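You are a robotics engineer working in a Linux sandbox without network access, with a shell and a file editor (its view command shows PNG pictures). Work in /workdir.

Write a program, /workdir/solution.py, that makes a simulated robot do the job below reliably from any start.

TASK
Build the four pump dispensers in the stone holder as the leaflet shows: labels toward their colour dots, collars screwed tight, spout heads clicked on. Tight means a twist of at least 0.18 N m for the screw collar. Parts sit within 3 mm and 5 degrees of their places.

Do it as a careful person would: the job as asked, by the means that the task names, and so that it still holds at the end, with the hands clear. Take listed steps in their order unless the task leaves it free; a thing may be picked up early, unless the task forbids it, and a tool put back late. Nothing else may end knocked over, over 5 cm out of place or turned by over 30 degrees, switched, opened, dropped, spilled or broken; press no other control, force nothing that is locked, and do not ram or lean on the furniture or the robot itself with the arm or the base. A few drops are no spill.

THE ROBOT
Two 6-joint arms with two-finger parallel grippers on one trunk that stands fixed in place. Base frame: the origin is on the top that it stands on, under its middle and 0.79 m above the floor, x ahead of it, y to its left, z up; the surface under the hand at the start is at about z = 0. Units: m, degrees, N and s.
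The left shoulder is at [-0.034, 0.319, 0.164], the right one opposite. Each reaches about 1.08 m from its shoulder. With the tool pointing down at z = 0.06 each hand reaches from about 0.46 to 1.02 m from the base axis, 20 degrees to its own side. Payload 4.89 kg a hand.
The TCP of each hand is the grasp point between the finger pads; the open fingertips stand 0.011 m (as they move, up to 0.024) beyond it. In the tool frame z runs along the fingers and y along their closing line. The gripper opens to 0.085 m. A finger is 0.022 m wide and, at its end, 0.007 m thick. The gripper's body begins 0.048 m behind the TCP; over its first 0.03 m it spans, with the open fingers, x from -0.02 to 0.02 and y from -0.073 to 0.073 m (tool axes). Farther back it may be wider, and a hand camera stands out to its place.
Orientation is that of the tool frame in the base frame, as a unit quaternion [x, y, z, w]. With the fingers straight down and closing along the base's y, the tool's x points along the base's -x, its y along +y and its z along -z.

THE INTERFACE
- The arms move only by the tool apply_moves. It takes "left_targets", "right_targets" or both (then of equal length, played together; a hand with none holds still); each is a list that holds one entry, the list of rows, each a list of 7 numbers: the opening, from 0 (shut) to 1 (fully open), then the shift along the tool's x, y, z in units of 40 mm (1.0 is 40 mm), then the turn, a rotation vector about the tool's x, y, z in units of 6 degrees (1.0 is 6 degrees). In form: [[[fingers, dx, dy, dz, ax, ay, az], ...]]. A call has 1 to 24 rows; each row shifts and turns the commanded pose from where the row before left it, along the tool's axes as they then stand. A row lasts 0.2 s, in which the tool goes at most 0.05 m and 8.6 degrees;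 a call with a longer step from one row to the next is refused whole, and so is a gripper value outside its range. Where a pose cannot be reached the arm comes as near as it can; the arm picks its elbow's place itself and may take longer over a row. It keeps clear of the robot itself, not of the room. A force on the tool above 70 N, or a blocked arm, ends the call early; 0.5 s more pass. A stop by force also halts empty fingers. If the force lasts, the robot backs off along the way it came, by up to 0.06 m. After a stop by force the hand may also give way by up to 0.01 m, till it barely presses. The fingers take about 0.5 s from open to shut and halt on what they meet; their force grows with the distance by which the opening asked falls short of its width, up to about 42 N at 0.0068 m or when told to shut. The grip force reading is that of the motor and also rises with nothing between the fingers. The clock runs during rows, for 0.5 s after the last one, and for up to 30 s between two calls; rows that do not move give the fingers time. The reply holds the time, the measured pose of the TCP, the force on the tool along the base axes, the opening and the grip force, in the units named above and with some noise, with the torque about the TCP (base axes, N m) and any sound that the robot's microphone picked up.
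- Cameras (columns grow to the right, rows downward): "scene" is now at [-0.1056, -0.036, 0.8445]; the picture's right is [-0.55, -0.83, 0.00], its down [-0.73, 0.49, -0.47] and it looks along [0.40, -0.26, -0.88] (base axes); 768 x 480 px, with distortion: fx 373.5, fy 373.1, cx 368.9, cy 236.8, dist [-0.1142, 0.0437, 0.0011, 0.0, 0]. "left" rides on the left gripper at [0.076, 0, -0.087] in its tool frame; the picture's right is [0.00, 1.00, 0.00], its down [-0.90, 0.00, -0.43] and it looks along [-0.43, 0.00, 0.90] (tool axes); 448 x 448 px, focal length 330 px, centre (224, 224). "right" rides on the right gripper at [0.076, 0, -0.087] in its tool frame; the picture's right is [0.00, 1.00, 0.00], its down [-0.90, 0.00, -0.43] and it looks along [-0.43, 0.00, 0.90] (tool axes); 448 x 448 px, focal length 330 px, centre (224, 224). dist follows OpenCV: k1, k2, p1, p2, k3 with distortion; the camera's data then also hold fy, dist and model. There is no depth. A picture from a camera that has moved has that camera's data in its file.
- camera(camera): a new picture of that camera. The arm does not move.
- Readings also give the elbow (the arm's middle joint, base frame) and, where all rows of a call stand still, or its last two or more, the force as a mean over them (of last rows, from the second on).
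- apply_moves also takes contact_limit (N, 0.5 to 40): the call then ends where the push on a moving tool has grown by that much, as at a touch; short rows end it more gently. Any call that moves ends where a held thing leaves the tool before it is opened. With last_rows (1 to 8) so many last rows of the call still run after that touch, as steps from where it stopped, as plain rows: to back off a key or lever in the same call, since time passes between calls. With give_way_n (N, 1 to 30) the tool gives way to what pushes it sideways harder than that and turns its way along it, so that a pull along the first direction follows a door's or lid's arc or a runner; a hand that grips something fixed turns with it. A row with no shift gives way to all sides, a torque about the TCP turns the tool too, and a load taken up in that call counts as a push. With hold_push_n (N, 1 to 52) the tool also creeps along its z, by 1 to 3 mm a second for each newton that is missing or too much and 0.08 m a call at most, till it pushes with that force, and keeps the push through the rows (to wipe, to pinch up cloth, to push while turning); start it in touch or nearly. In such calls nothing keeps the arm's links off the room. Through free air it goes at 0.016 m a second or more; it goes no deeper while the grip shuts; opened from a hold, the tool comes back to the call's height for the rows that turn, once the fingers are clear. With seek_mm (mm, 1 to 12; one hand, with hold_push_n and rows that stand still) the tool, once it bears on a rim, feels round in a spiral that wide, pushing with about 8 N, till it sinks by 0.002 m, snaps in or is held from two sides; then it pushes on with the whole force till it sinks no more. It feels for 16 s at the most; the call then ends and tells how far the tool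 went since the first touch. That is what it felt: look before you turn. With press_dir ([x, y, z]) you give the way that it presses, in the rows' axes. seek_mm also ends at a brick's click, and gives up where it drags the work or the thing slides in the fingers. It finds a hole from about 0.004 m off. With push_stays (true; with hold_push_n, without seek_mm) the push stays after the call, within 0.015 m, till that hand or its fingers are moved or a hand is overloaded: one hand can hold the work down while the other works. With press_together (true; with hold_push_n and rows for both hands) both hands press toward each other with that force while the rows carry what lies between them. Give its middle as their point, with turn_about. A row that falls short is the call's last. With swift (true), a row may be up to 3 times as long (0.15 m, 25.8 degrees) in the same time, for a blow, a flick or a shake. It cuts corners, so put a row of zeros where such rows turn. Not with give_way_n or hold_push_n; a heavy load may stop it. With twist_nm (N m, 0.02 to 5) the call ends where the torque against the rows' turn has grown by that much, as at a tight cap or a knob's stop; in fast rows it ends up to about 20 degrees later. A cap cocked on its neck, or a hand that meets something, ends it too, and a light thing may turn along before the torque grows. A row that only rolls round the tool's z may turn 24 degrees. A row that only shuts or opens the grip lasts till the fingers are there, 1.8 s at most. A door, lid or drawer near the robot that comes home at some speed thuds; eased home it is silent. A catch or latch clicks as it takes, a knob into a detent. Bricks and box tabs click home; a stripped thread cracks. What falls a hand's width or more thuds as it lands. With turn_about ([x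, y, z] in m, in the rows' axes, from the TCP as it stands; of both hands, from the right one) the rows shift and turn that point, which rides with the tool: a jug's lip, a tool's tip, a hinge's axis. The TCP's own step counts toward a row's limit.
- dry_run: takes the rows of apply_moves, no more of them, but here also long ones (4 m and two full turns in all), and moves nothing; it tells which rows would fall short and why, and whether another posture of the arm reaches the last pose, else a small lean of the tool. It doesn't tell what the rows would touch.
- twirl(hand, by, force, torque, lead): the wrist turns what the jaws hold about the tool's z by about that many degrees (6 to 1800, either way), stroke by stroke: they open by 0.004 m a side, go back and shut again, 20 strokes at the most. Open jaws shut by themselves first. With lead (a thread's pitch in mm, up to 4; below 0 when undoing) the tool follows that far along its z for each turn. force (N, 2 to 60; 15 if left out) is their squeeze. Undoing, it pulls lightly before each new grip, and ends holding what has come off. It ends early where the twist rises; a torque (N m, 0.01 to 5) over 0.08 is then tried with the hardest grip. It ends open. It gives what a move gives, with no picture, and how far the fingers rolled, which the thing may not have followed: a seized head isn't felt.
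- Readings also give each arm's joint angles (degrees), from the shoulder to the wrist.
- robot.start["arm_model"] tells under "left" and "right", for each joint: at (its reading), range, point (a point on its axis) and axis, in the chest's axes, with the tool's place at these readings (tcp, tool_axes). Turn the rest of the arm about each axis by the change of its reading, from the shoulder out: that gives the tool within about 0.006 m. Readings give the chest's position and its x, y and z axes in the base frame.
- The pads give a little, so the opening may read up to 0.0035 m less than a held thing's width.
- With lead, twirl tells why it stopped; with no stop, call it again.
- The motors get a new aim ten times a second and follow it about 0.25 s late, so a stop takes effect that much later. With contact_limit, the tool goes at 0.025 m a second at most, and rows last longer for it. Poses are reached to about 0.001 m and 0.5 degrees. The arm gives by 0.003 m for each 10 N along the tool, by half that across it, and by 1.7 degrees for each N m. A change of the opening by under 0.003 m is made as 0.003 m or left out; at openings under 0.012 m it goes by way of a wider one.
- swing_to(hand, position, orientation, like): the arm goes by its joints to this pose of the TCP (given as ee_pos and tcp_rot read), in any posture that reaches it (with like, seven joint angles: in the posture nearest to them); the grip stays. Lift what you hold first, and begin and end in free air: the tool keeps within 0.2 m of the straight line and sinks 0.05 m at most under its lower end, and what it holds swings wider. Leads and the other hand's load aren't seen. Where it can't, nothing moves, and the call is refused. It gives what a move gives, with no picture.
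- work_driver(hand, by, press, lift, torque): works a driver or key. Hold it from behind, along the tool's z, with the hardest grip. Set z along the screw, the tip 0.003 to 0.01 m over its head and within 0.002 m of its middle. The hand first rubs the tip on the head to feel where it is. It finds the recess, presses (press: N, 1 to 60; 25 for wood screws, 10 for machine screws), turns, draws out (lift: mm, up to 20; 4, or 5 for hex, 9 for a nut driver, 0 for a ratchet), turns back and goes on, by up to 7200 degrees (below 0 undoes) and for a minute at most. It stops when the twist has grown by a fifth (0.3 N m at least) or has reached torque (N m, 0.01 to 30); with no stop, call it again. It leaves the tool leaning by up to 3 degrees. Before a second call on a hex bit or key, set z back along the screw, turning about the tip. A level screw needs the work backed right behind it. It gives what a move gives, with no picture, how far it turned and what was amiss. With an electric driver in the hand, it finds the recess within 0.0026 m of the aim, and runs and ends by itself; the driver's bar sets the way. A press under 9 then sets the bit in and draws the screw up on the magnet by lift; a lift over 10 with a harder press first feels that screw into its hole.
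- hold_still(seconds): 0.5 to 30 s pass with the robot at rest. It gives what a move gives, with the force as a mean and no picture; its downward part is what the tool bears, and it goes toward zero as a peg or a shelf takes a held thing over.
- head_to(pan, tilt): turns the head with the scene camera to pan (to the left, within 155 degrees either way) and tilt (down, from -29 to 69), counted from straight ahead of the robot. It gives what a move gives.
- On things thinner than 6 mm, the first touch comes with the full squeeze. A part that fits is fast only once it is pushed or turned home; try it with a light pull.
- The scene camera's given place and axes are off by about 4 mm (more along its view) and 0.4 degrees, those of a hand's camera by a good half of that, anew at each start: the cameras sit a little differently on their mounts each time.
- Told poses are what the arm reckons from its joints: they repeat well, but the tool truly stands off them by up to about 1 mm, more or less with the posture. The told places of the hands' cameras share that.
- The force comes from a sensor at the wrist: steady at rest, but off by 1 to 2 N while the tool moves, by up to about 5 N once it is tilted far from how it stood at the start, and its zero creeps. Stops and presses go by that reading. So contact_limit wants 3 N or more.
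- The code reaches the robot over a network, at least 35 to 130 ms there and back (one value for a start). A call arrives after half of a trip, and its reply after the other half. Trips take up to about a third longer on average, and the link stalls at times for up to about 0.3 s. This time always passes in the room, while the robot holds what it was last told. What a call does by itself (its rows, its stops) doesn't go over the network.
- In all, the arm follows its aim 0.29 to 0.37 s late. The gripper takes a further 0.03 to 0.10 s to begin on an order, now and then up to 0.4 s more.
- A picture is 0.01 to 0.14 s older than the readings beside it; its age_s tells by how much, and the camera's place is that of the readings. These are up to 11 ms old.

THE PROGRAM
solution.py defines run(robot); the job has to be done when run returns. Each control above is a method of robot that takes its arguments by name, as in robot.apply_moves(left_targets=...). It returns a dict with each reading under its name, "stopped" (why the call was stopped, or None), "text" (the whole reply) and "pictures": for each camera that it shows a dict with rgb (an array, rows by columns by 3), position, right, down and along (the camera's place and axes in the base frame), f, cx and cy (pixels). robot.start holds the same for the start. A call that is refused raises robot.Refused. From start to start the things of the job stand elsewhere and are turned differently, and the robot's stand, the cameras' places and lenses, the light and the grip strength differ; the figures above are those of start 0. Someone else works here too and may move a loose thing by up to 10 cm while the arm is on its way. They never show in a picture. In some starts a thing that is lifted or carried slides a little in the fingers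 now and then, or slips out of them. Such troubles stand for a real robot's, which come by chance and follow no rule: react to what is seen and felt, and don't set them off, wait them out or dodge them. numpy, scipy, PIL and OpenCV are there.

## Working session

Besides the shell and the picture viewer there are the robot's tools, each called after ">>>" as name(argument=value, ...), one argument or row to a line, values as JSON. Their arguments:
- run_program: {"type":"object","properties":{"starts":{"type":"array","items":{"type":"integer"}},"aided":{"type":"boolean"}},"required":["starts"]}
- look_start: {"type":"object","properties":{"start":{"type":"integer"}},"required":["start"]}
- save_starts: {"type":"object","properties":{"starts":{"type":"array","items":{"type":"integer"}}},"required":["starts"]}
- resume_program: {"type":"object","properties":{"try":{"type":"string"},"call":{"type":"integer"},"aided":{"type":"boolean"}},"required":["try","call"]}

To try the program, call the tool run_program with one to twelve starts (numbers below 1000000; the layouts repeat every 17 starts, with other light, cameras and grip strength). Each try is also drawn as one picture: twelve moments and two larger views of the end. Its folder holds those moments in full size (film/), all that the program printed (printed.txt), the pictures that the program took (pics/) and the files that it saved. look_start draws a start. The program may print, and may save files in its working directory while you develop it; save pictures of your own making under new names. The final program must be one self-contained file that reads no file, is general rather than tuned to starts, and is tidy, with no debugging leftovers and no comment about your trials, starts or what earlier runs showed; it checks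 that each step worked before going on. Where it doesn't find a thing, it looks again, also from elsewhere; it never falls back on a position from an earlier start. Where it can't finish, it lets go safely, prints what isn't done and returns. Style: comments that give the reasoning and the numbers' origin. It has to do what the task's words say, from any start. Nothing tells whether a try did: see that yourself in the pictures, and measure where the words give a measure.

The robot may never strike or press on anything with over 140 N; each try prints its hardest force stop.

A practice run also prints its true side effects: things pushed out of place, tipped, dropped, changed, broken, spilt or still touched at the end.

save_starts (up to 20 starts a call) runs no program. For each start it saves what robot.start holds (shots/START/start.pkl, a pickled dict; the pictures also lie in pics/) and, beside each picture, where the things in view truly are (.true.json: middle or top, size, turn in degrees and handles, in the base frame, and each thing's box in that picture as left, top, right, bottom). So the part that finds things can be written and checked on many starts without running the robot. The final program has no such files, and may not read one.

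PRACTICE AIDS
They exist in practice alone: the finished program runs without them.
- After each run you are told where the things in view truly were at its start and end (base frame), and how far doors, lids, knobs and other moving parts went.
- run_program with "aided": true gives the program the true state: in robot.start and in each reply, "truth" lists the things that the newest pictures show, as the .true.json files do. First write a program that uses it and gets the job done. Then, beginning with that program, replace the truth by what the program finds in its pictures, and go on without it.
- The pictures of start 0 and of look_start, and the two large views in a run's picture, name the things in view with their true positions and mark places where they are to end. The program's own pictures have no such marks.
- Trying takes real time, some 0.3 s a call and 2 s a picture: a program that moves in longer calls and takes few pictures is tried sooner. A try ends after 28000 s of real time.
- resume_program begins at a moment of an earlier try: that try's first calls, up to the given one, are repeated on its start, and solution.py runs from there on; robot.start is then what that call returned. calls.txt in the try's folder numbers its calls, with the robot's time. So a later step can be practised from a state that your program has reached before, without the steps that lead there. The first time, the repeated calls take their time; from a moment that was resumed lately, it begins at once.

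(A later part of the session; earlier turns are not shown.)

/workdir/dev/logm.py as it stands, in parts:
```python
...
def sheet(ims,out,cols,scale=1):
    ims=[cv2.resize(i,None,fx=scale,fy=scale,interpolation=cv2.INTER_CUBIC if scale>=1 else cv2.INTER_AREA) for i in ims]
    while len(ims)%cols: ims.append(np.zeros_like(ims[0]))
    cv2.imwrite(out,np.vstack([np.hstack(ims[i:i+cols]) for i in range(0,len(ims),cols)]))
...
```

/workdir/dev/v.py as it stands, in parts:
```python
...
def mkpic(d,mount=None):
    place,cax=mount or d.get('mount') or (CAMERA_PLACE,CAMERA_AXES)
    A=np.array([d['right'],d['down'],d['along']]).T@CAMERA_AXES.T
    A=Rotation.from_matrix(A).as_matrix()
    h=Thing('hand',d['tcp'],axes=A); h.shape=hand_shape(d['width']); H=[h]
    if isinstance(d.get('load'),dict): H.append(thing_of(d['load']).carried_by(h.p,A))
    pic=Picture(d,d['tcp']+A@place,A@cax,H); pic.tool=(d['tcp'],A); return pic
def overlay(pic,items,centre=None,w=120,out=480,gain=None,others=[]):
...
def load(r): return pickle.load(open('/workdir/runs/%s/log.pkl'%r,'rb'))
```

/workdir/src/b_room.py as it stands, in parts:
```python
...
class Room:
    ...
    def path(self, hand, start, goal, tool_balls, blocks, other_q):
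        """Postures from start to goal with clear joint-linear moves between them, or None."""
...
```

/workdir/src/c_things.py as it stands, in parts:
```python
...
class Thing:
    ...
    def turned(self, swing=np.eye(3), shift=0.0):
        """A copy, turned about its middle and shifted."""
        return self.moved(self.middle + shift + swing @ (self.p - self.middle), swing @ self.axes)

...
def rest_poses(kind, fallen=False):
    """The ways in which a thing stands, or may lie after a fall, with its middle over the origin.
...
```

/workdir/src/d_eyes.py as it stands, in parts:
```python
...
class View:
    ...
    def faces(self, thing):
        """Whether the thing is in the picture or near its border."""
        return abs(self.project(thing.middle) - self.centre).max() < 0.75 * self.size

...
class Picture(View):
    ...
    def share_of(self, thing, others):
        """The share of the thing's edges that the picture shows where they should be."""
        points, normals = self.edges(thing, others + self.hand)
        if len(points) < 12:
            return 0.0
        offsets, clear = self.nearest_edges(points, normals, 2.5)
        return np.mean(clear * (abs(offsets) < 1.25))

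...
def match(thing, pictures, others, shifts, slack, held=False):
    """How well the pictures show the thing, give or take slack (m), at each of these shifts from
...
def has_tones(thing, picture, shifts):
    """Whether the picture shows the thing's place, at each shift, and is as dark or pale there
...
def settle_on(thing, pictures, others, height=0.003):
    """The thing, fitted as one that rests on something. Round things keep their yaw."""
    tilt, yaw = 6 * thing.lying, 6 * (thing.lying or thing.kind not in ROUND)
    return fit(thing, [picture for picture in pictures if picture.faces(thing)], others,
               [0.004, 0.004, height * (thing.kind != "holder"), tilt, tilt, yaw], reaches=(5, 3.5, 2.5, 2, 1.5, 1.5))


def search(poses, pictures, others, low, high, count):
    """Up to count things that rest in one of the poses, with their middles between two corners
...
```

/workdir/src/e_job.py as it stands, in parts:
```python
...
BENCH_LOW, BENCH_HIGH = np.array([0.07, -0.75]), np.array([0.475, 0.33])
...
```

>>> run_program(
  starts=[7,14,2,5,9,16],
  aided=true,
)

```text
start 7: the program ran to its end; ended at 944 s after 424 calls; force stops 0; side effects: none; picture: runs/024_start7/film.png
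truly, at the start (base frame, m): stone holder middle [0.299, -0.296, 0.016], turned 178.0 degrees; square bottle middle [0.417, -0.022, 0.053], turned -91.0 degrees; square bottle middle [0.341, 0.057, 0.053], turned -91.0 degrees; square bottle middle [0.418, 0.056, 0.053], turned -91.0 degrees; square bottle middle [0.34, -0.021, 0.053], turned -91.0 degrees; dip tube pump middle [0.404, -0.493, 0.06], turned -90.0 degrees; spout head middle [0.264, 0.077, 0.016], turned -25.0 degrees; spout head middle [0.206, -0.136, 0.01], turned -47.0 degrees; spout head middle [0.197, 0.047, 0.016], turned 163.0 degrees; screw collar middle [0.344, -0.419, 0.015], turned 50.0 degrees; spout head middle [0.264, -0.029, 0.016], turned -28.0 degrees; flip lid middle [0.535, 0.002, 0.179], turned to -0.0 degrees (shut 0.0, open 150.0); bottle cap middle [0.561, -0.124, 0.15], turned -87.0 degrees; lotion bottle middle [0.535, 0.002, 0.087], turned -90.0 degrees; bottle cap middle [0.559, -0.243, 0.185], turned -88.0 degrees; powder bottle middle [0.561, -0.124, 0.074], turned -87.0 degrees
truly, at the end (base frame, m): stone holder middle [0.298, -0.293, 0.016], turned 177.0 degrees; square bottle middle [0.401, -0.298, 0.057], turned 176.0 degrees; square bottle middle [0.332, -0.295, 0.057], turned 176.0 degrees; square bottle middle [0.265, -0.292, 0.057], turned 177.0 degrees; square bottle middle [0.197, -0.288, 0.057], turned 177.0 degrees; dip tube pump middle [0.266, -0.292, 0.084], turned -173.0 degrees; screw collar middle [0.197, -0.288, 0.108], turned -11.0 degrees; spout head middle [0.266, -0.282, 0.133], turned 177.0 degrees; screw collar middle [0.265, -0.292, 0.108], turned 158.0 degrees; spout head middle [0.332, -0.286, 0.133], turned 177.0 degrees; screw collar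 middle [0.401, -0.298, 0.108], turned 162.0 degrees; spout head middle [0.401, -0.288, 0.133], turned 177.0 degrees; screw collar middle [0.332, -0.295, 0.108], turned 47.0 degrees; spout head middle [0.197, -0.278, 0.133], turned 178.0 degrees; spray bottle middle [0.6, 0.5, 0.135], turned -75.0 degrees; face cloth middle [0.341, 0.409, 0.003], its own corners [[0.178, 0.559, 0.004], [0.191, 0.257, 0.004], [0.495, 0.265, 0.003], [0.481, 0.566, 0.006]], 100% lying open
truly, parts that move: flip lid turns from 0 (shut) to 150 (open) degrees: -0 at the start, -0 to -0 on the way, -0 at the end
 -0.5] f [0.  0.  0.1] w 19.9
    in_hand pic96 moved [-0.  0.  0.] turn [ 0.   0.1 -0.1] sc 0.80 ERR [-0.1 -0.5 -0.5] 0 truetilt 1
    feel #374 t858 False off [ 0.2  0.3 -0.4] f [-0.2 -0.5  0.1] w 19.9
    feel #376 t861 True off [ 0.1  0.1 16.2] f [-0.2  0.1  0.4] w 19.9
      #377 t863 apply_moves ['heard: snap']
    feel #377 t863 False off [ 0.2 -0.2  7.7] f [-0.6  0.8 15.4] w 19.9
    measure pic[97] head moved [0.1 0.3 0. ] 0 sc 0.71 ERR [ 0.   0.3 -0.5] 0
PICK #380 t866 left head [268.6 -20.4   5.6] y-28 heading 242 lean 0 cost 3 -> 3 head [ 197.2 -288.6  122.5] y177 cpu 195 real 1049
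    measure pic[98] head moved [0.1 0.3 0.4] -0 sc 0.92 (no truth)
    feel #383 t878 False off [-0.4  0.3 -0.2] f [ 0.3 -0.4 -0.5] w 36.5
    measure pic[98, 99] head [268.7 -20.    6. ] y-28 -> NONE (no truth)
Trouble: a head is not where it was.
  TIDY #385 t879 [268.4 -19.7  67.8]
  search head pic[100] 2s 
      head [315.2 -10.    4. ] y8 sc 0.86
PICK #388 t882 left head [315.2 -10.    4. ] y8 heading 278 lean 0 cost 4 -> 3 head [ 197.2 -288.6  122.5] y177 cpu 199 real 1064
    measure pic[101] head moved [-0.9 -0.2  2. ] -0 sc 0.92 (no truth)
    feel #391 t892 False off [ 1.  -0.3  0.6] f [ 0.1  0.2 -0.1] w 36.5
    measure pic[101, 102] head moved [-0.2  0.1  0. ] -0 sc 0.85 (no truth)
    feel #394 t895 False off [-0.1  0.3  0. ] f [ 0.2  0.5 -0.6] w 36.5
    feel #395 t897 False off [-0.   0.4  0.2] f [ 0.1 -0.1 -0.1] w 36.5
    in_hand pic103 moved [ 0.1  0.  -0.1] turn [ 0.3  0.9 -0.2] sc 0.76 (no truth)
    in_hand pic104 moved [-0.1 -0.  -0.1] turn [0.  0.2 0.1] sc 0.79 (no truth)
    measure pic[104] pump moved [-0.  -0.5  0. ] 0 sc 0.81 ERR [ 0.1 -0.6 -0. ]
    feel #403 t913 False off [0.2 0.3 0.1] f [-0.1 -0.5  0. ] w 19.9
    in_hand pic105 moved [ 0.  -0.  -0.1] turn [-0.1  0.  -0. ] sc 0.73 (no truth)
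    feel #405 t916 False off [0.4 0.3 0.2] f [ 0.  -0.4 -0.5] w 19.9
    feel #407 t918 True off [ 0.2  0.1 15.8] f [ 0.2 -0.1 -0.7] w 19.9
      #408 t920 apply_moves ['heard: snap']
    feel #408 t920 False off [ 0.  -0.7  8. ] f [-0.7  0.2 13.2] w 19.9
    measure pic[106] head moved [ 0.  -0.2  0. ] -3 sc 0.61 (no truth)
STRAIGHTEN #411 t923 head [ 197.1 -288.7  122.5] y174
    measure pic[107] head moved [-0.1 -0.2  0. ] 3 sc 0.83 (no truth)
    feel #414 t928 False off [ 0.4 -0.1  0.2] f [-0.1 -0.2 -0.4] w 36.0
    measure pic[108] head moved [-0.5  1.2  0. ] 1 sc 0.82 (no truth)
All four dispensers are built.
END #424 t944 cpu 206 real 1130

start 14: the program ran to its end; ended at 869 s after 403 calls; force stops 0; side effects: none; picture: runs/024_start14/film.png
truly, at the start (base frame, m): stone holder middle [0.248, -0.248, 0.016], turned 14.0 degrees; square bottle middle [0.422, -0.074, 0.053], turned -90.0 degrees; square bottle middle [0.345, 0.004, 0.053], turned -90.0 degrees; square bottle middle [0.422, 0.004, 0.053], turned -90.0 degrees; square bottle middle [0.345, -0.074, 0.053], turned -90.0 degrees; dip tube pump middle [0.211, -0.552, 0.06], turned -87.0 degrees; dip tube pump middle [0.409, -0.541, 0.06], turned -87.0 degrees; spout head middle [0.271, 0.02, 0.016], turned -22.0 degrees; spout head middle [0.265, -0.074, 0.016], turned -90.0 degrees; screw collar middle [0.375, -0.475, 0.015], turned -15.0 degrees; spout head middle [0.19, 0.076, 0.01], turned 146.0 degrees; screw collar middle [0.424, -0.475, 0.015], turned 176.0 degrees; spout head middle [0.208, -0.055, 0.016], turned -70.0 degrees; flip lid middle [0.535, -0.048, 0.179], turned to -0.0 degrees (shut 0.0, open 150.0); bottle cap middle [0.561, -0.174,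 0.15], turned -87.0 degrees; lotion bottle middle [0.535, -0.048, 0.087], turned -90.0 degrees
truly, at the end (base frame, m): stone holder middle [0.248, -0.248, 0.016], turned 14.0 degrees; square bottle middle [0.149, -0.273, 0.057], turned 13.0 degrees; square bottle middle [0.215, -0.257, 0.057], turned 14.0 degrees; square bottle middle [0.281, -0.241, 0.057], turned 14.0 degrees; square bottle middle [0.347, -0.224, 0.057], turned 13.0 degrees; dip tube pump middle [0.215, -0.257, 0.084], turned -161.0 degrees; screw collar middle [0.215, -0.257, 0.108], turned 154.0 degrees; spout head middle [0.349, -0.233, 0.133], turned 14.0 degrees; screw collar middle [0.281, -0.241, 0.108], turned -144.0 degrees; spout head middle [0.218, -0.267, 0.133], turned 14.0 degrees; screw collar middle [0.347, -0.224, 0.108], turned 137.0 degrees; spout head middle [0.284, -0.251, 0.133], turned 13.0 degrees; screw collar middle [0.149, -0.273, 0.108], turned -11.0 degrees; spout head middle [0.152, -0.282, 0.133], turned 14.0 degrees; spray bottle middle [0.6, 0.45, 0.135], turned -75.0 degrees; face cloth middle [0.341, 0.359, 0.003], its own corners [[0.178, 0.509, 0.004], [0.191, 0.207, 0.004], [0.495, 0.215, 0.003], [0.481, 0.516, 0.006]], 100% lying open
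truly, parts that move: flip lid turns from 0 (shut) to 150 (open) degrees: -0 at the start, -0 to -0 on the way, -0 at the end; spray bottle trigger turns from 0 (shut) to 20 (open) degrees: -0 at the start, -0 to -0 on the way, -0 at the end; wipes lid turns from 0 (shut) to 172 (open) degrees: 163.2 at the start, 163.2 to 163.2 on the way, 163.2 at the end
 head [ 215.2 -257.1  122.5] y14 cpu 204 real 994
    measure pic[96] head moved [-0.8  0.3 -0.5] -0 sc 0.94 ERR [ 0. -1.  0.] 0
    feel #357 t796 False off [-0.   1.2  0.6] f [-0.1 -0.1 -0.1] w 36.1
    measure pic[96, 97] head moved [-0.1  0.2 -0. ] 0 sc 0.93 ERR [-0.  -0.9  0. ] 0
    feel #360 t800 False off [ 0.6 -0.5  0.2] f [-0.1 -0.1  0.2] w 36.1
    feel #362 t802 False off [0.3 0.1 0. ] f [ 0.   0.  -0.2] w 36.1
    in_hand pic98 moved [-0.6  0.1  0.1] turn [ 0.4 -1.1  1. ] sc 0.90 ERR [-0.5 -0.5  0.3] -1 truetilt 1
    in_hand pic99 moved [-0.   0.  -0.1] turn [0.1 0.5 0.1] sc 0.82 ERR [ 1.  -1.3  0.2] -1 truetilt 1
    measure pic[99] pump moved [ 0.  -0.5  0. ] 0 sc 0.74 ERR [ 0.6 -1.3 -0. ]
    feel #369 t814 False off [ 0.3 -0.1 -0.1] f [ 0.1 -0.1 -0.3] w 19.9
    in_hand pic100 moved [-0.   0.1 -0.2] turn [ 0.   0.6 -0. ] sc 0.83 ERR [ 0.3 -1.1 -0.3] -0 truetilt 1
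    feel #371 t817 False off [-0.5  0.4  0.1] f [ 0.2 -0.3 -0.2] w 19.9
    feel #373 t819 True off [ 0.4 -0.1 16. ] f [-0.4  0.  -0.8] w 19.9
      #374 t821 apply_moves ['heard: snap']
    feel #374 t821 True off [ 0.  -0.6  7.9] f [-0.3  0.   0.8] w 19.9
    measure pic[101] head moved [0.4 0.  0. ] -0 sc 0.80 ERR [ 0.3 -1.  -0.5] -1
PICK #377 t824 left head [217.8 -52.2   6.3] y-69 heading 21 lean 0 cost 2 -> 0 head [ 149.1 -273.   122.5] y14 cpu 208 real 1042
    measure pic[102] head moved [-0.9 -0.3 -0.3] -1 sc 0.91 (no truth)
    feel #380 t833 False off [-0.1  1.4  0. ] f [ 0.1 -0.3  0. ] w 36.1
    measure pic[102, 103] head moved [-0.   0.1  0. ] 0 sc 0.94 (no truth)
    feel #383 t836 False off [-0.1 -0.9  0.2] f [0. 0. 0.] w 36.1
    feel #385 t839 False off [-0.3  0.7 -0.1] f [-0.4 -0.1 -0.1] w 36.1
    in_hand pic104 moved [-0.9 -0.3  0.1] turn [ 0.2 -0.9  1.2] sc 0.88 (no truth)
    in_hand pic105 moved [-0.1  0.2  0.2] turn [0.2 0.3 0.4] sc 0.87 (no truth)
    measure pic[105] pump moved [2.  0.6 0. ] 0 sc 0.86 ERR [ 0.7 -1.2 -0. ]
    feel #392 t852 False off [ 0.5 -0.3  0.2] f [ 0.2  0.1 -0.1] w 19.9
    in_hand pic106 moved [-0.1  0.2 -0.2] turn [0.1 0.9 0. ] sc 0.83 (no truth)
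    feel #395 t855 False off [-0.3  0.1 -0.1] f [0.  0.1 0. ] w 19.9
    feel #396 t856 True off [ 0.5 -0.5 15.6] f [ 0.  -0.1 -0.3] w 19.9
      #397 t858 apply_moves ['heard: snap']
    feel #397 t858 False off [ 0.5 -0.2  7.8] f [-0.9 -0.1 14.7] w 19.9
    measure pic[107] head moved [ 0.4 -0.5  0. ] 0 sc 0.81 (no truth)
All four dispensers are built.
END #403 t869 cpu 213 real 1100

start 2: the program ran to its end; ended at 214 s after 55 calls; force stops 0; side effects: none; picture: runs/024_start2/film.png
truly, at the start (base frame, m): stone holder middle [0.275, -0.221, 0.016], turned -175.0 degrees; square bottle middle [0.42, -0.021, 0.053], turned -90.0 degrees; square bottle middle [0.282, 0.123, 0.047], turned -180.0 degrees; square bottle middle [0.42, 0.057, 0.053], turned -90.0 degrees; square bottle middle [0.343, -0.021, 0.053], turned -90.0 degrees; dip tube pump middle [0.338, -0.493, 0.06], turned -90.0 degrees; dip tube pump middle [0.404, -0.493, 0.06], turned -90.0 degrees; spout head middle [0.2, 0.108, 0.01], turned -45.0 degrees; screw collar middle [0.289, -0.436, 0.015], turned -164.0 degrees; spout head middle [0.262, 0.004, 0.016], turned -88.0 degrees; screw collar middle [0.352, -0.574, 0.009], turned -79.0 degrees; spout head middle [0.177, 0.032, 0.016], turned -73.0 degrees; screw collar middle [0.404, -0.435, 0.015], turned -90.0 degrees; spout head middle [0.232, -0.106, 0.01], turned 61.0 degrees; flip lid middle [0.535, 0.002, 0.179], turned to -0.0 degrees (shut 0.0, open 150.0); bottle cap middle [0.561, -0.124, 0.15], turned -87.0 degrees
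truly, at the end (base frame, m): stone holder middle [0.275, -0.221, 0.016], turned -175.0 degrees; square bottle middle [0.42, -0.021, 0.053], turned -90.0 degrees; square bottle middle [0.282, 0.123, 0.047], turned -180.0 degrees; square bottle middle [0.42, 0.057, 0.053], turned -90.0 degrees; square bottle middle [0.343, -0.021, 0.053], turned -90.0 degrees; dip tube pump middle [0.206, -0.493, 0.06], turned -90.0 degrees; dip tube pump middle [0.272, -0.493, 0.06], turned -90.0 degrees; dip tube pump middle [0.338, -0.493, 0.06], turned -90.0 degrees; dip tube pump middle [0.404, -0.493, 0.06], turned -90.0 degrees; screw collar middle [0.206, -0.435, 0.015], turned -90.0 degrees; spout head middle [0.2, 0.108, 0.01], turned -45.0 degrees; screw collar middle [0.289, -0.436, 0.015], turned -164.0 degrees; spout head middle [0.262, 0.004, 0.016], turned -88.0 degrees; screw collar middle [0.352, -0.574, 0.009], turned -79.0 degrees; spout head middle [0.177, 0.032, 0.016], turned -73.0 degrees; screw collar middle [0.404, -0.435, 0.015], turned -90.0 degrees
truly, parts that move: flip lid turns from 0 (shut) to 150 (open) degrees: -0 at the start, -0 to -0 on the way, -0 at the end
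cameras {'left': (np.float64(0.98), array([-0. , -1.2,  1.2])), 'right': (np.float64(0.96), array([-0.8,  1.1,  1.2]))}
  search holder pic[0, 1, 2, 3, 4] 16s 
  search bottle pic[0, 1, 2, 3, 4] 13s 
      bottle [281.5 123.3   1.5] y1 sc 0.74
      bottle [343.4 -20.6   6.3] y3 sc 0.62
      bottle [421.   57.9   5.1] y-2 sc 0.54
    read bottle [281.5 123.3   1.5] y1 False None
    read bottle [343.4 -20.6   6.3] y-87 True [ 40 134 134]
    read bottle [421.   57.9   5.1] y-92 True [126  88  62]
  search pump pic[0, 1, 2, 3, 4] 2s 
      pump [ 271.2 -492.1   11.1] y0 sc 0.82
      pump [ 337.2 -492.2   10.4] y0 sc 0.81
      pump [ 205.4 -492.1   11.1] y0 sc 0.78
      pump [ 403.2 -492.2    9.6] y0 sc 0.59
  search collar pic[0, 1, 2, 3, 4] 2s 
      collar [ 404.1 -434.4    6.5] y0 sc 0.83
      collar [ 349.5 -570.5    5.5] y0 sc 0.77
      collar [ 205.5 -434.6    9.1] y0 sc 0.73
      collar [ 290.  -436.5    4.5] y0 sc 0.70
  search head pic[0, 1, 2, 3, 4] 14s 
      head [186.8  35.1   6.4] y-73 sc 0.78
      head [271.6   4.2   6.2] y-87 sc 0.79
      head [ 222.9 -100.5    0.1] y60 sc 0.74
      head [206.9 115.6  -0.3] y-43 sc 0.67
  search holder pic[5, 6, 7, 8, 9, 10, 11] 18s 
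  search bottle pic[5, 6, 7, 8, 9, 10, 11] 13s 
      bottle [419.8 -22.2   3.8] y88 sc 0.61
    read bottle [419.8 -22.2   3.8] y88 False None
  search holder pic[12, 13, 14, 15, 16, 17, 18] 13s 
Giving up: the holder is not to be found.
Not done: no bottle in place 1; no pump in place 1; no collar in place 1; no head in place 1; no bottle in place 2; no pump in place 2; no collar in place 2; no head in place 2; no bottle in place 3; no pump in place 3; no collar in place 3; no head in place 3; no bottle in place 4; no pump in place 4; no collar in place 4; no head in place 4.
END #55 t214 cpu 107 real 346

start 5: the program ran to its end; ended at 729 s after 402 calls; force stops 0; side effects: none; picture: runs/024_start5/film.png
truly, at the start (base frame, m): stone holder middle [0.285, -0.174, 0.016], turned -8.0 degrees; square bottle middle [0.42, 0.079, 0.053], turned -90.0 degrees; square bottle middle [0.343, 0.157, 0.053], turned -90.0 degrees; square bottle middle [0.42, 0.157, 0.053], turned -90.0 degrees; square bottle middle [0.333, 0.082, 0.053], turned -38.0 degrees; dip tube pump middle [0.272, -0.393, 0.06], turned -90.0 degrees; dip tube pump middle [0.338, -0.393, 0.06], turned -90.0 degrees; dip tube pump middle [0.404, -0.393, 0.06], turned -90.0 degrees; spout head middle [0.289, 0.218, 0.01], turned 118.0 degrees; screw collar middle [0.255, -0.338, 0.015], turned 151.0 degrees; spout head middle [0.191, 0.064, 0.016], turned 23.0 degrees; screw collar middle [0.377, -0.484, 0.009], turned 158.0 degrees; spout head middle [0.288, 0.148, 0.016], turned 39.0 degrees; screw collar middle [0.404, -0.335, 0.015], turned -90.0 degrees; spout head middle [0.228, -0.021, 0.01], turned -35.0 degrees; bottle cap middle [0.559, -0.143, 0.185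], turned -88.0 degrees
truly, at the end (base frame, m): stone holder middle [0.285, -0.174, 0.016], turned -8.0 degrees; square bottle middle [0.184, -0.16, 0.057], turned -8.0 degrees; square bottle middle [0.251, -0.17, 0.057], turned -8.0 degrees; square bottle middle [0.318, -0.179, 0.057], turned -7.0 degrees; square bottle middle [0.386, -0.188, 0.057], turned -10.0 degrees; screw collar middle [0.184, -0.16, 0.108], turned 87.0 degrees; spout head middle [0.183, -0.169, 0.133], turned -8.0 degrees; screw collar middle [0.251, -0.17, 0.108], turned 163.0 degrees; spout head middle [0.317, -0.189, 0.133], turned -7.0 degrees; screw collar middle [0.386, -0.188, 0.108], turned -152.0 degrees; spout head middle [0.249, -0.179, 0.133], turned -8.0 degrees; screw collar middle [0.318, -0.179, 0.108], turned 4.0 degrees; spout head middle [0.385, -0.199, 0.133], turned -7.0 degrees; flip lid middle [0.535, 0.102, 0.179], turned to -0.0 degrees (shut 0.0, open 150.0); nail brush middle [0.4, 0.27, 0.017], turned -20.0 degrees; lid middle [0.61, 0.3, 0.048], turned -60.0 degrees
truly, parts that move: flip lid turns from 0 (shut) to 150 (open) degrees: -0 at the start, -0 to -0 on the way, -0 at the end
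18 -> 0 head [ 184.  -159.6  122.5] y-8 cpu 122 real 779
    measure pic[88] head moved [ 1.   0.9 -2.9] 1 sc 0.91 ERR [ 0.   0.5 -0. ] 1
    feel #338 t640 False off [ 1.3 -0.8  0.5] f [-0.4 -0.2  0. ] w 36.0
    measure pic[88, 89] head moved [ 0.3 -0.   0. ] -1 sc 0.82 ERR [ 0.4  0.4 -0. ] 0
    feel #341 t643 False off [-0.4  0.   0.2] f [0.2 0.1 0.4] w 36.0
    feel #343 t646 False off [-0.3 -0.3  0.4] f [1.  0.8 0.1] w 36.0
    in_hand pic90 moved [-0.2 -0.2 -0.2] turn [0.2 0.8 0.1] sc 0.85 ERR [ 0.1  0.2 -0.1] 0 truetilt 1
    in_hand pic91 moved [-0.1 -0.2 -0.3] turn [0.1 0.8 0.3] sc 0.81 ERR [ 0.   0.3 -0.6] 0 truetilt 1
    measure pic[91] pump moved [1.6 0.3 0. ] 0 sc 0.78 ERR [ 0.1  1.1 -0. ]
    feel #350 t660 False off [0.5 0.1 1.1] f [ 0.1  0.7 -0.4] w 20.0
    in_hand pic92 moved [ 0.1  0.  -0.1] turn [0.2 0.2 0.1] sc 0.81 ERR [ 0.   0.6 -0.3] -0 truetilt 1
    feel #353 t663 False off [ 0.5  0.5 -0.6] f [ 0.4  0.8 -0.1] w 20.0
    feel #355 t666 True off [-0.3  0.3 16. ] f [ 0.3  0.4 -0.9] w 20.0
      #356 t667 apply_moves ['heard: snap']
    feel #356 t667 True off [0.4 0.6 7.7] f [0.1 0.6 0.6] w 20.0
    measure pic[93] head moved [0.1 0.2 0. ] 1 sc 0.60 ERR [ 0.1  0.4 -0.5] 1 truetilt 1
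STRAIGHTEN #359 t669 head [ 251.3 -169.6  122.5] y-4
    measure pic[94] head moved [-0.2  0.2  0. ] -4 sc 0.81 ERR [-0.2 -0.3 -0.5] 0 truetilt 1
    feel #362 t675 False off [ 0.3 -0.   0.1] f [0.5 0.3 0.4] w 36.0
    measure pic[95] head moved [-0.1  0.   0. ] 0 sc 0.78 ERR [ 0.6 -0.2 -0.5] 0 truetilt 1
STRAIGHTEN #368 t681 head [ 318.6 -178.   122.5] y-4
    measure pic[96] head moved [-0.4 -0.2  0. ] -4 sc 0.81 ERR [-0.1 -0.1 -0.5] -1 truetilt 1
    feel #371 t686 False off [-0.5  0.2 -0.2] f [ 0.   1.3 -0.1] w 36.0
    measure pic[97] head moved [ 0.3 -0.6  0. ] 4 sc 0.67 ERR [ 0.7 -0.7 -0.5] 4 truetilt 1
STRAIGHTEN #378 t693 head [ 318.5 -178.8  122.5] y-4
    measure pic[98] head moved [-0.1  0.1  0. ] -5 sc 0.74 ERR [-0.2 -0.6 -0.5] -1 truetilt 1
    feel #381 t699 False off [-0.5  0.4  0.2] f [0.5 1.  0.9] w 36.0
    measure pic[99] head moved [ 0.2 -0.7  0. ] 1 sc 0.78 ERR [ 0.4 -0.3 -0.5] 0
STRAIGHTEN #388 t705 head [ 386.2 -188.2  122.5] y-4
    measure pic[100] head moved [0.1 0.2 0. ] -4 sc 0.78 ERR [-0.2  0.1 -0.5] -1 truetilt 1
    feel #391 t711 False off [-0.6 -0.2  0.3] f [0.6 0.7 0.4] w 36.0
    measure pic[101] head moved [ 0.  -0.9  0. ] 1 sc 0.77 ERR [ 0.1  0.2 -0.5] 0
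All four dispensers are built.
END #402 t729 cpu 136 real 899

start 9: the program ran to its end; ended at 743 s after 406 calls; force stops 0; side effects: none; picture: runs/024_start9/film.png
truly, at the start (base frame, m): stone holder middle [0.317, -0.255, 0.016], turned -8.0 degrees; square bottle middle [0.441, -0.025, 0.053], turned -90.0 degrees; square bottle middle [0.364, 0.053, 0.053], turned -90.0 degrees; square bottle middle [0.441, 0.053, 0.053], turned -90.0 degrees; square bottle middle [0.364, -0.025, 0.053], turned -90.0 degrees; dip tube pump middle [0.404, -0.493, 0.06], turned -90.0 degrees; spout head middle [0.287, 0.024, 0.016], turned -152.0 degrees; spout head middle [0.274, -0.052, 0.016], turned 58.0 degrees; screw collar middle [0.4, -0.547, 0.009], turned -72.0 degrees; spout head middle [0.229, 0.025, 0.016], turned 8.0 degrees; screw collar middle [0.404, -0.435, 0.015], turned -90.0 degrees; spout head middle [0.201, -0.121, 0.01], turned -40.0 degrees; flip lid middle [0.535, 0.002, 0.179], turned to -0.0 degrees (shut 0.0, open 150.0); bottle cap middle [0.561, -0.124, 0.15], turned -87.0 degrees; lotion bottle middle [0.535, 0.002, 0.087], turned -90.0 degrees; bottle cap middle [0.559, -0.243, 0.185], turned -88.0 degrees
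truly, at the end (base frame, m): stone holder middle [0.317, -0.255, 0.016], turned -8.0 degrees; square bottle middle [0.216, -0.241, 0.057], turned -8.0 degrees; square bottle middle [0.284, -0.251, 0.057], turned -8.0 degrees; square bottle middle [0.35, -0.261, 0.057], turned -7.0 degrees; square bottle middle [0.418, -0.27, 0.057], turned -7.0 degrees; dip tube pump middle [0.284, -0.251, 0.084], turned -18.0 degrees; screw collar middle [0.216, -0.241, 0.108], turned -120.0 degrees; spout head middle [0.214, -0.251, 0.133], turned -8.0 degrees; screw collar middle [0.284, -0.251, 0.108], turned -64.0 degrees; spout head middle [0.35, -0.271, 0.133], turned -8.0 degrees; screw collar middle [0.418, -0.27, 0.108], turned 16.0 degrees; spout head middle [0.282, -0.261, 0.133], turned -8.0 degrees; screw collar middle [0.35, -0.261, 0.108], turned -16.0 degrees; spout head middle [0.417, -0.28, 0.133], turned -8.0 degrees; spray bottle middle [0.6, 0.5, 0.135], turned -75.0 degrees; face cloth middle [0.341, 0.409, 0.003], its own corners [[0.178, 0.559, 0.004], [0.191, 0.257, 0.004], [0.495, 0.265, 0.003], [0.481, 0.567, 0.006]], 100% lying open
truly, parts that move: flip lid turns from 0 (shut) to 150 (open) degrees: -0 at the start, -0 to -0 on the way, -0 at the end
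 ERR [-0.3  0.6  0. ] 0
    feel #359 t672 False off [-0.3  0.2  0.5] f [-0.6  0.4  0.8] w 35.7
    measure pic[90, 91] head moved [-0.   0.1 -0. ] -0 sc 0.85 ERR [-0.3  0.7  0. ] 0
    feel #362 t675 False off [0.5 0.3 0. ] f [-0.3 -0.1 -0.3] w 35.7
    feel #364 t678 False off [0.8 0.1 0.1] f [ 0.3 -0.4  0.1] w 35.7
    in_hand pic92 moved [ 0.3 -1.6  0.1] turn [-0.4  0.7 -1.6] sc 0.76 ERR [-0.2 -1.8 -2. ] -0 truetilt 2
    in_hand pic93 moved [0.1 0.1 0.1] turn [-0.3  0.2  0.3] sc 0.70 ERR [-0.7 -1.5 -1.8] -1 truetilt 1
    measure pic[93] pump moved [0.4 0.7 0. ] 0 sc 0.95 ERR [-0.1 -0.5 -0. ]
    feel #371 t689 False off [ 0.3 -0.2 -0.1] f [-0.3 -0.2 -0.1] w 20.1
    in_hand pic94 moved [0.2 0.  0.3] turn [-0.3 -0.3 -0.2] sc 0.83 ERR [-0.2 -1.4 -1.8] -1 truetilt 1
    feel #373 t692 False off [0.4 0.  0.1] f [ 0.4 -0.5  0.4] w 20.1
    feel #375 t694 True off [ 0.6 -0.5 15.7] f [ 0.1 -0.7 -0.7] w 20.1
      #376 t696 apply_moves ['heard: snap']
    feel #376 t696 False off [-0.1 -0.3  6.8] f [-1.5 -0.2 15.7] w 20.1
    measure pic[95] head moved [0.6 0.4 0. ] 0 sc 0.78 ERR [ 0.  -0.  -0.5] -0
PICK #379 t698 left head [292.   15.2   6. ] y-153 heading 117 lean 0 cost 5 -> 0 head [ 216.  -240.6  122.5] y-8 cpu 125 real 871
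    measure pic[96] head moved [-0.3  0.3  0. ] 1 sc 0.88 ERR [-0.   0.3  0. ] -0
    feel #382 t707 False off [-0.4 -0.7  0.7] f [-0.1 -0.5  0.8] w 36.3
    measure pic[96, 97] head moved [-0.1 -0.2  0. ] -0 sc 0.83 ERR [-0.1  0.1  0. ] -0
    feel #385 t710 False off [-0.   0.  -0.5] f [-0.1  0.1  0.3] w 36.3
    feel #387 t713 False off [0.2 0.2 0.1] f [-0.2 -0.5  0.6] w 36.3
    in_hand pic98 moved [-0.3  0.4 -0.1] turn [ 0.3  0.7 -0.7] sc 0.78 ERR [-0.1  0.6  0. ] 0 truetilt 1
    in_hand pic99 moved [ 0.  -0.1 -0.1] turn [0.1 0.5 0.1] sc 0.85 ERR [-0.1  0.4 -0.1] 0 truetilt 1
    measure pic[99] pump moved [0.8 0.6 0. ] 0 sc 0.71 ERR [-0.5  0.7 -0. ]
    feel #394 t726 False off [ 0.1 -0.2  0.5] f [ 0.  -0.4  0.8] w 20.1
    in_hand pic100 moved [ 0.   0.1 -0.1] turn [0.  0.1 0.1] sc 0.83 ERR [ 0.2  0.1 -0.5] 0 truetilt 2
    feel #397 t728 False off [ 0.1 -0.1  0.7] f [-0.2 -0.1  0.1] w 20.1
    feel #399 t731 True off [-0.1 -0.2 14.9] f [-0.1 -0.3  0. ] w 20.1
      #400 t733 apply_moves ['heard: snap']
    feel #400 t733 False off [ 0.5 -0.5  7.5] f [ 0.   0.1 14.6] w 20.1
    measure pic[101] head moved [ 0.4 -0.8  0. ] 2 sc 0.69 ERR [ 0.7  0.  -0.5] 1 truetilt 1
All four dispensers are built.
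END #406 t743 cpu 130 real 928

start 16: the program ran to its end; ended at 666 s after 357 calls; force stops 0; side effects: none; picture: runs/024_start16/film.png
truly, at the start (base frame, m): stone holder middle [0.297, -0.242, 0.016], turned -17.0 degrees; square bottle middle [0.42, -0.021, 0.053], turned -90.0 degrees; square bottle middle [0.343, 0.057, 0.053], turned -90.0 degrees; square bottle middle [0.435, 0.065, 0.053], turned 111.0 degrees; square bottle middle [0.343, -0.021, 0.053], turned -90.0 degrees; dip tube pump middle [0.272, -0.493, 0.06], turned -90.0 degrees; dip tube pump middle [0.338, -0.493, 0.06], turned -90.0 degrees; dip tube pump middle [0.404, -0.493, 0.06], turned -90.0 degrees; screw collar middle [0.22, -0.448, 0.015], turned -8.0 degrees; spout head middle [0.239, 0.078, 0.016], turned -156.0 degrees; screw collar middle [0.281, -0.419, 0.015], turned 158.0 degrees; spout head middle [0.194, -0.105, 0.01], turned 21.0 degrees; screw collar middle [0.314, -0.581, 0.009], turned -143.0 degrees; spout head middle [0.18, 0.117, 0.01], turned -59.0 degrees; screw collar middle [0.382, -0.576, 0.009], turned 137.0 degrees; spout head middle [0.204, -0.031, 0.016], turned 131.0 degrees
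truly, at the end (base frame, m): stone holder middle [0.297, -0.242, 0.016], turned -17.0 degrees; square bottle middle [0.2, -0.214, 0.057], turned -17.0 degrees; square bottle middle [0.266, -0.232, 0.057], turned -17.0 degrees; square bottle middle [0.329, -0.252, 0.057], turned -17.0 degrees; square bottle middle [0.395, -0.273, 0.057], turned -17.0 degrees; dip tube pump middle [0.266, -0.233, 0.084], turned -37.0 degrees; screw collar middle [0.2, -0.214, 0.108], turned -135.0 degrees; spout head middle [0.197, -0.224, 0.133], turned -16.0 degrees; screw collar middle [0.266, -0.232, 0.108], turned -150.0 degrees; spout head middle [0.393, -0.283, 0.133], turned -17.0 degrees; screw collar middle [0.395, -0.273, 0.108], turned -78.0 degrees; spout head middle [0.263, -0.242, 0.133], turned -17.0 degrees; screw collar middle [0.329, -0.252, 0.108], turned -169.0 degrees; spout head middle [0.328, -0.262, 0.133], turned -17.0 degrees; spray bottle middle [0.6, 0.5, 0.135], turned -75.0 degrees; face cloth middle [0.341, 0.409, 0.003], its own corners [[0.178, 0.559, 0.004], [0.191, 0.257, 0.004], [0.495, 0.265, 0.003], [0.481, 0.566, 0.006]], 100% lying open
easure pic[80] head moved [0.2 0.5 0.5] 1 sc 0.86 ERR [ 0.6 -0.2  0. ] -0
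    feel #310 t592 False off [ 0.2 -0.1  0.2] f [0.1 0.5 0.1] w 35.6
    measure pic[80, 81] head moved [-0.2 -0.3 -0. ] -0 sc 0.91 ERR [ 0.4 -0.5 -0. ] -0
    feel #312 t594 False off [0.4 0.1 0.2] f [0.4 0.1 0.3] w 35.6
    feel #314 t597 True off [ 0.3 -0.4  5.1] f [0.9 0.3 0.6] w 36.1
    in_hand pic82 moved [-0.3 -0.3 -0.1] turn [-0.1 -0.2 -0.3] sc 0.91 ERR [ 0.4 -0.1 -0.1] 0
    in_hand pic83 moved [-0.1  0.3 -0. ] turn [ 0.1  0.7 -0. ] sc 0.83 ERR [-0.  -0.6 -0.8] 0
    measure pic[83] pump moved [ 2.2 -1.   0. ] 0 sc 0.79 ERR [-0.3  0.5 -0. ]
    feel #322 t610 False off [ 0.5 -0.2  0.1] f [ 0.2  0.1 -0.6] w 19.9
    in_hand pic84 moved [-0.  -0.1  0.1] turn [ 0.2 -0.3  0. ] sc 0.83 ERR [-0.4 -0.8 -0.7] 0
    feel #325 t614 False off [ 0.5 -0.1  0.2] f [ 0.2  0.6 -0.1] w 19.9
    feel #327 t616 True off [-0.4  0.1 15.9] f [ 0.8  0.2 -0.6] w 19.9
      #328 t618 apply_moves ['heard: snap']
    feel #328 t618 True off [ 1.  -1.1  8.5] f [0.2 0.3 1.9] w 19.9
    measure pic[85] head moved [ 0.2 -0.5  0. ] 0 sc 0.86 ERR [-0.  -0.6 -0.5] 0
PICK #331 t620 left head [242.9  68.    5.6] y-156 heading 114 lean 0 cost 3 -> 0 head [ 199.2 -213.4  122.5] y-17 cpu 113 real 772
    measure pic[86] head moved [0.2 0.5 0.4] -0 sc 0.91 ERR [ 0.1 -0.3  0. ] -0
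    feel #334 t629 False off [ 0.1 -0.1  1. ] f [ 0.7  0.5 -0.1] w 36.1
    measure pic[86, 87] head moved [-0.1  0.1  0. ] -0 sc 0.87 ERR [ 0.  -0.2  0. ] -0
    feel #337 t632 False off [ 0.1 -0.2  0.3] f [0.5 0.  0.1] w 36.1
    feel #339 t635 False off [-0.3  0.5 -0.1] f [ 0.6 -0.1  0. ] w 36.1
    in_hand pic88 moved [-0.   0.2 -0.1] turn [ 0.2  0.2 -1.6] sc 0.78 ERR [ 0.8 -0.2 -0. ] 0
    in_hand pic89 moved [-0.  -0.1 -0. ] turn [0.  0.6 0.2] sc 0.85 ERR [-0.2  0.4 -0.1] 0
    measure pic[89] pump moved [ 0.7 -0.4  0. ] 0 sc 0.81 ERR [ 0.   0.1 -0. ]
    feel #346 t648 False off [-0.4 -0.6 -0.1] f [ 0.9  0.2 -0.1] w 19.9
    in_hand pic90 moved [ 0.1  0.  -0.1] turn [ 0.2  0.1 -0. ] sc 0.84 ERR [ 0.3 -0.1 -0.1] 0 truetilt 1
    feel #349 t652 False off [-0.2 -0.3  0. ] f [ 0.6  0.1 -0.3] w 19.9
    feel #350 t654 True off [-0.4  0.1 15.8] f [ 0.7  0.7 -0.6] w 19.9
      #351 t655 apply_moves ['heard: snap']
    feel #351 t655 False off [ 0.9 -0.8  7.9] f [-0.3  1.9 16.2] w 19.9
    measure pic[91] head moved [ 0.  -0.8  0. ] 0 sc 0.84 ERR [ 0.2 -0.3 -0.5] -0 truetilt 1
All four dispensers are built.
END #357 t666 cpu 118 real 826
```

```bash
cd /workdir; cat dev/v.py; cat dev/logm.py; python3 dev/logm.py runs/024_start2 4 1 0 1 2 3 4 7 8 9
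```

```text
import sys,pickle,glob,time; sys.path.insert(0,'/workdir/dev')
from logm import sheet
for f in sorted(glob.glob('/workdir/src/[a-f]_*.py')): exec(compile(open(f).read(),f,'exec'))
np.set_printoptions(precision=2,suppress=True,linewidth=200)
NAMES = {'stone holder':'holder','square bottle':'bottle','dip tube pump':'pump','screw collar':'collar','spout head':'head'}
def truth(d):
    out=[]
    for t in d['truth']:
        if t['name'] in NAMES and t['tilt']<8:
            k=NAMES[t['name']]; th=Thing(k,np.array(t['centre'])-HEIGHT[k]/2*UP,t['yaw'])
            if k=='head': th.p=th.at(0,0.010,0)
            out.append(th)
    return out
def thing_of(s):
    t=Thing(s['kind'],s['p'],axes=s['axes']); t.pocket=s['pocket']; t.shape=s['shape'] if s['kind']=='rack' else SHAPES[s['kind']][-len(s['shape']):]; return t
def things(d): return [thing_of(s) for s in d['things']]
def mkpic(d,mount=None):
    place,cax=mount or d.get('mount') or (CAMERA_PLACE,CAMERA_AXES)
    A=np.array([d['right'],d['down'],d['along']]).T@CAMERA_AXES.T
    A=Rotation.from_matrix(A).as_matrix()
    h=Thing('hand',d['tcp'],axes=A); h.shape=hand_shape(d['width']); H=[h]
    if isinstance(d.get('load'),dict): H.append(thing_of(d['load']).carried_by(h.p,A))
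    pic=Picture(d,d['tcp']+A@place,A@cax,H); pic.tool=(d['tcp'],A); return pic
def overlay(pic,items,centre=None,w=120,out=480,gain=None,others=[]):
    if centre is None: c=np.array([224,224]); w=448
    else: c=pic.project(centre)
    s=out/w; M=np.array([[-s,0,out/2+s*c[0]],[0,-s,out/2+s*c[1]]])
    im=cv2.warpAffine(pic.rgb,M,(out,out),flags=cv2.INTER_CUBIC)[...,::-1]
    im=np.clip(im*(gain or min(3,220/max(np.percentile(im,97),1))),0,255).astype(np.uint8).copy()
    for th,col in items:
        P,N=pic.edges(th,[t for t in pic.hand if t.kind!=th.kind]+others,2.0)
        for q in pic.project(P)@M[:,:2].T+M[:,2]: cv2.circle(im,tuple(np.round(q*8).astype(int)),8,col,-1,cv2.LINE_AA,3)
    return im
def load(r): return pickle.load(open('/workdir/runs/%s/log.pkl'%r,'rb'))
import sys,pickle,cv2,numpy as np
def sheet(ims,out,cols,scale=1):
    ims=[cv2.resize(i,None,fx=scale,fy=scale,interpolation=cv2.INTER_CUBIC if scale>=1 else cv2.INTER_AREA) for i in ims]
    while len(ims)%cols: ims.append(np.zeros_like(ims[0]))
    cv2.imwrite(out,np.vstack([np.hstack(ims[i:i+cols]) for i in range(0,len(ims),cols)]))
def show(p,label='',gain=None):
    im=p['rgb'][::-1,::-1,::-1].astype(float)
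    g=gain or min(3,200/np.percentile(im,97))
    im=np.clip(im*g,0,255).astype(np.uint8).copy(); cv2.putText(im,label,(5,18),0,0.55,(0,255,255),1); return im
if __name__=='__main__':
    L=pickle.load(open(sys.argv[1]+'/log.pkl','rb'))
    sheet([show(L[int(i)],i+' '+L[int(i)]['tag']) for i in sys.argv[4:]],'tmp/m.png',int(sys.argv[2]),float(sys.argv[3]))
```

View /workdir/tmp/m.png

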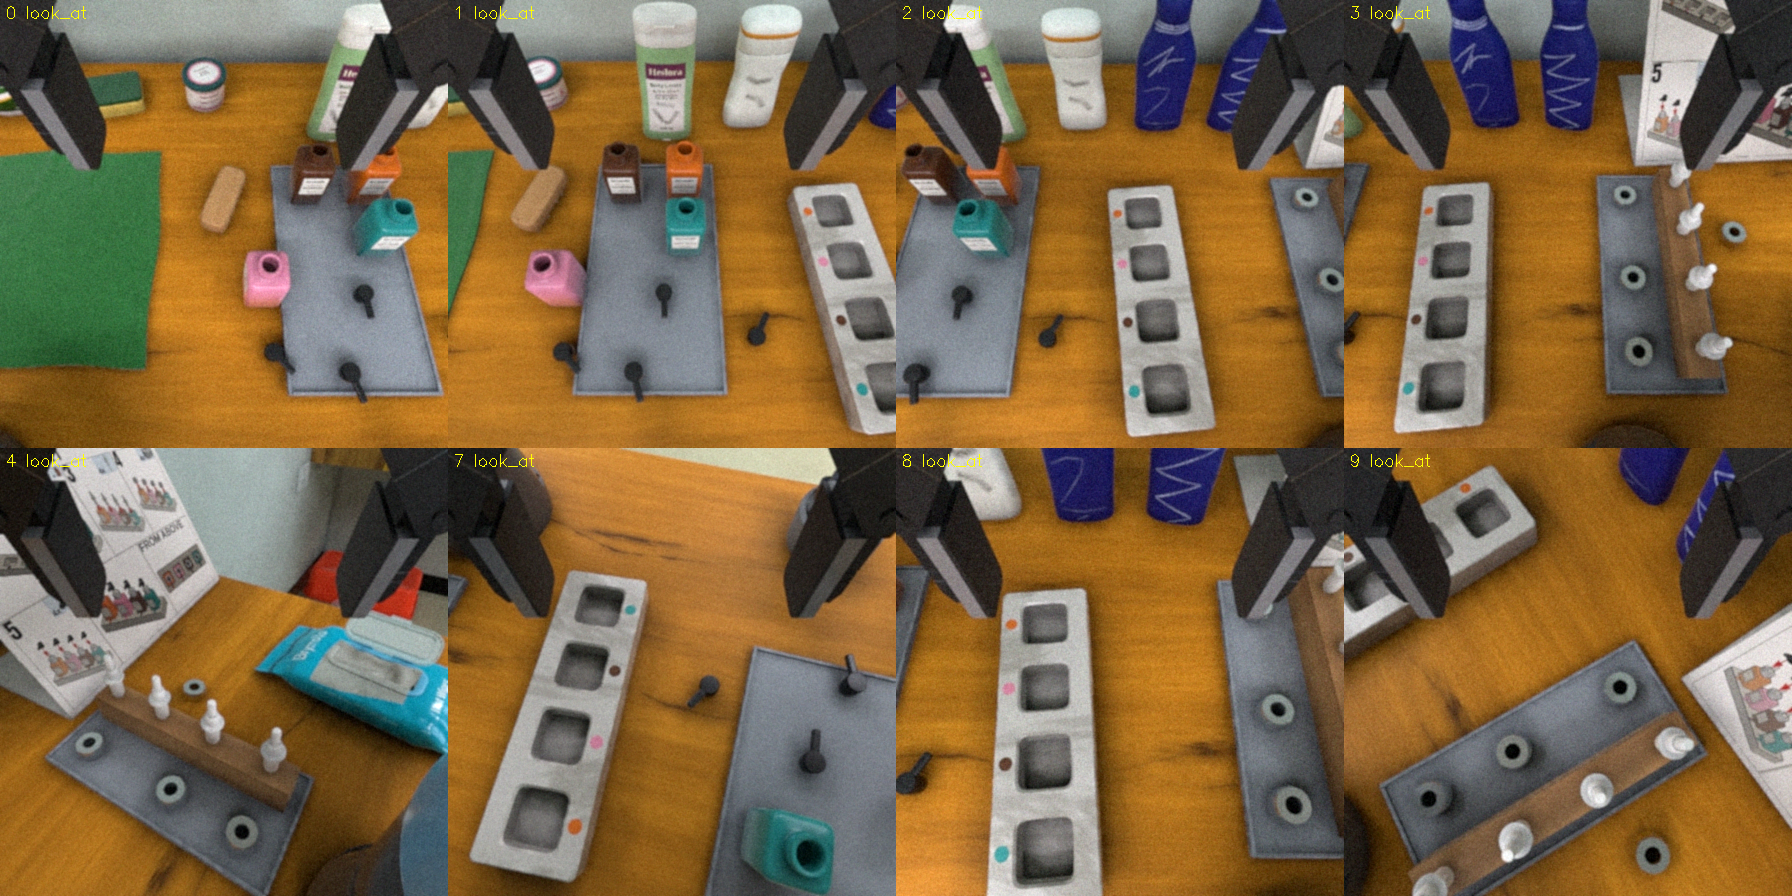

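```bash
cd /workdir; export OMP_NUM_THREADS=1 OPENBLAS_NUM_THREADS=1; cat > tmp/t_h.py <<'E'
import sys; sys.path.insert(0,'/workdir/dev')
from v import *
L=load('024_start2'); P=[mkpic(d) for d in L[:5]]
h=Thing('holder',[0.275,-0.221,0],-175)
for p in P: print(p.faces(h), has_tones(h,p,np.zeros(3)), p.share_of(h,[]), match(h,[p],[],np.zeros((1,3)),0.004))
s=settle_on(h,P,[]); print(s.p,s.yaw,s.score)
s=settle_on(h.turned(shift=np.array([0,0,0.0])),P[2:4],[]); print(s.p,s.yaw,s.score)
print([ (p.p, ) for p in rest_poses('holder')[:1]])
import v
v.SURE=0.0
r=search(rest_poses('holder'),P,[],BENCH_LOW,BENCH_HIGH,1)
for t in r: print(t.p,t.yaw,t.score)
sheet([overlay(P[i],[(s,(0,255,0))],out=896) for i in (2,3)],'tmp/m.png',2)
E
python3 tmp/t_h.py
```

```text
True False 0.0 [0.]
True True 0.6479462918886236 [0.9]
True True 0.6141729718062292 [0.84]
True True 0.5097101429463723 [0.83]
False False 0.0 [0.]
[ 0.28 -0.22  0.  ] -174.86393986859304 0.5104042607607711
[ 0.27 -0.22  0.  ] -174.82745229124856 0.5086987580665495
[(array([0., 0., 0.]),)]
[ 0.28 -0.22  0.  ] 5.070995273289856 0.42104049550336087
```

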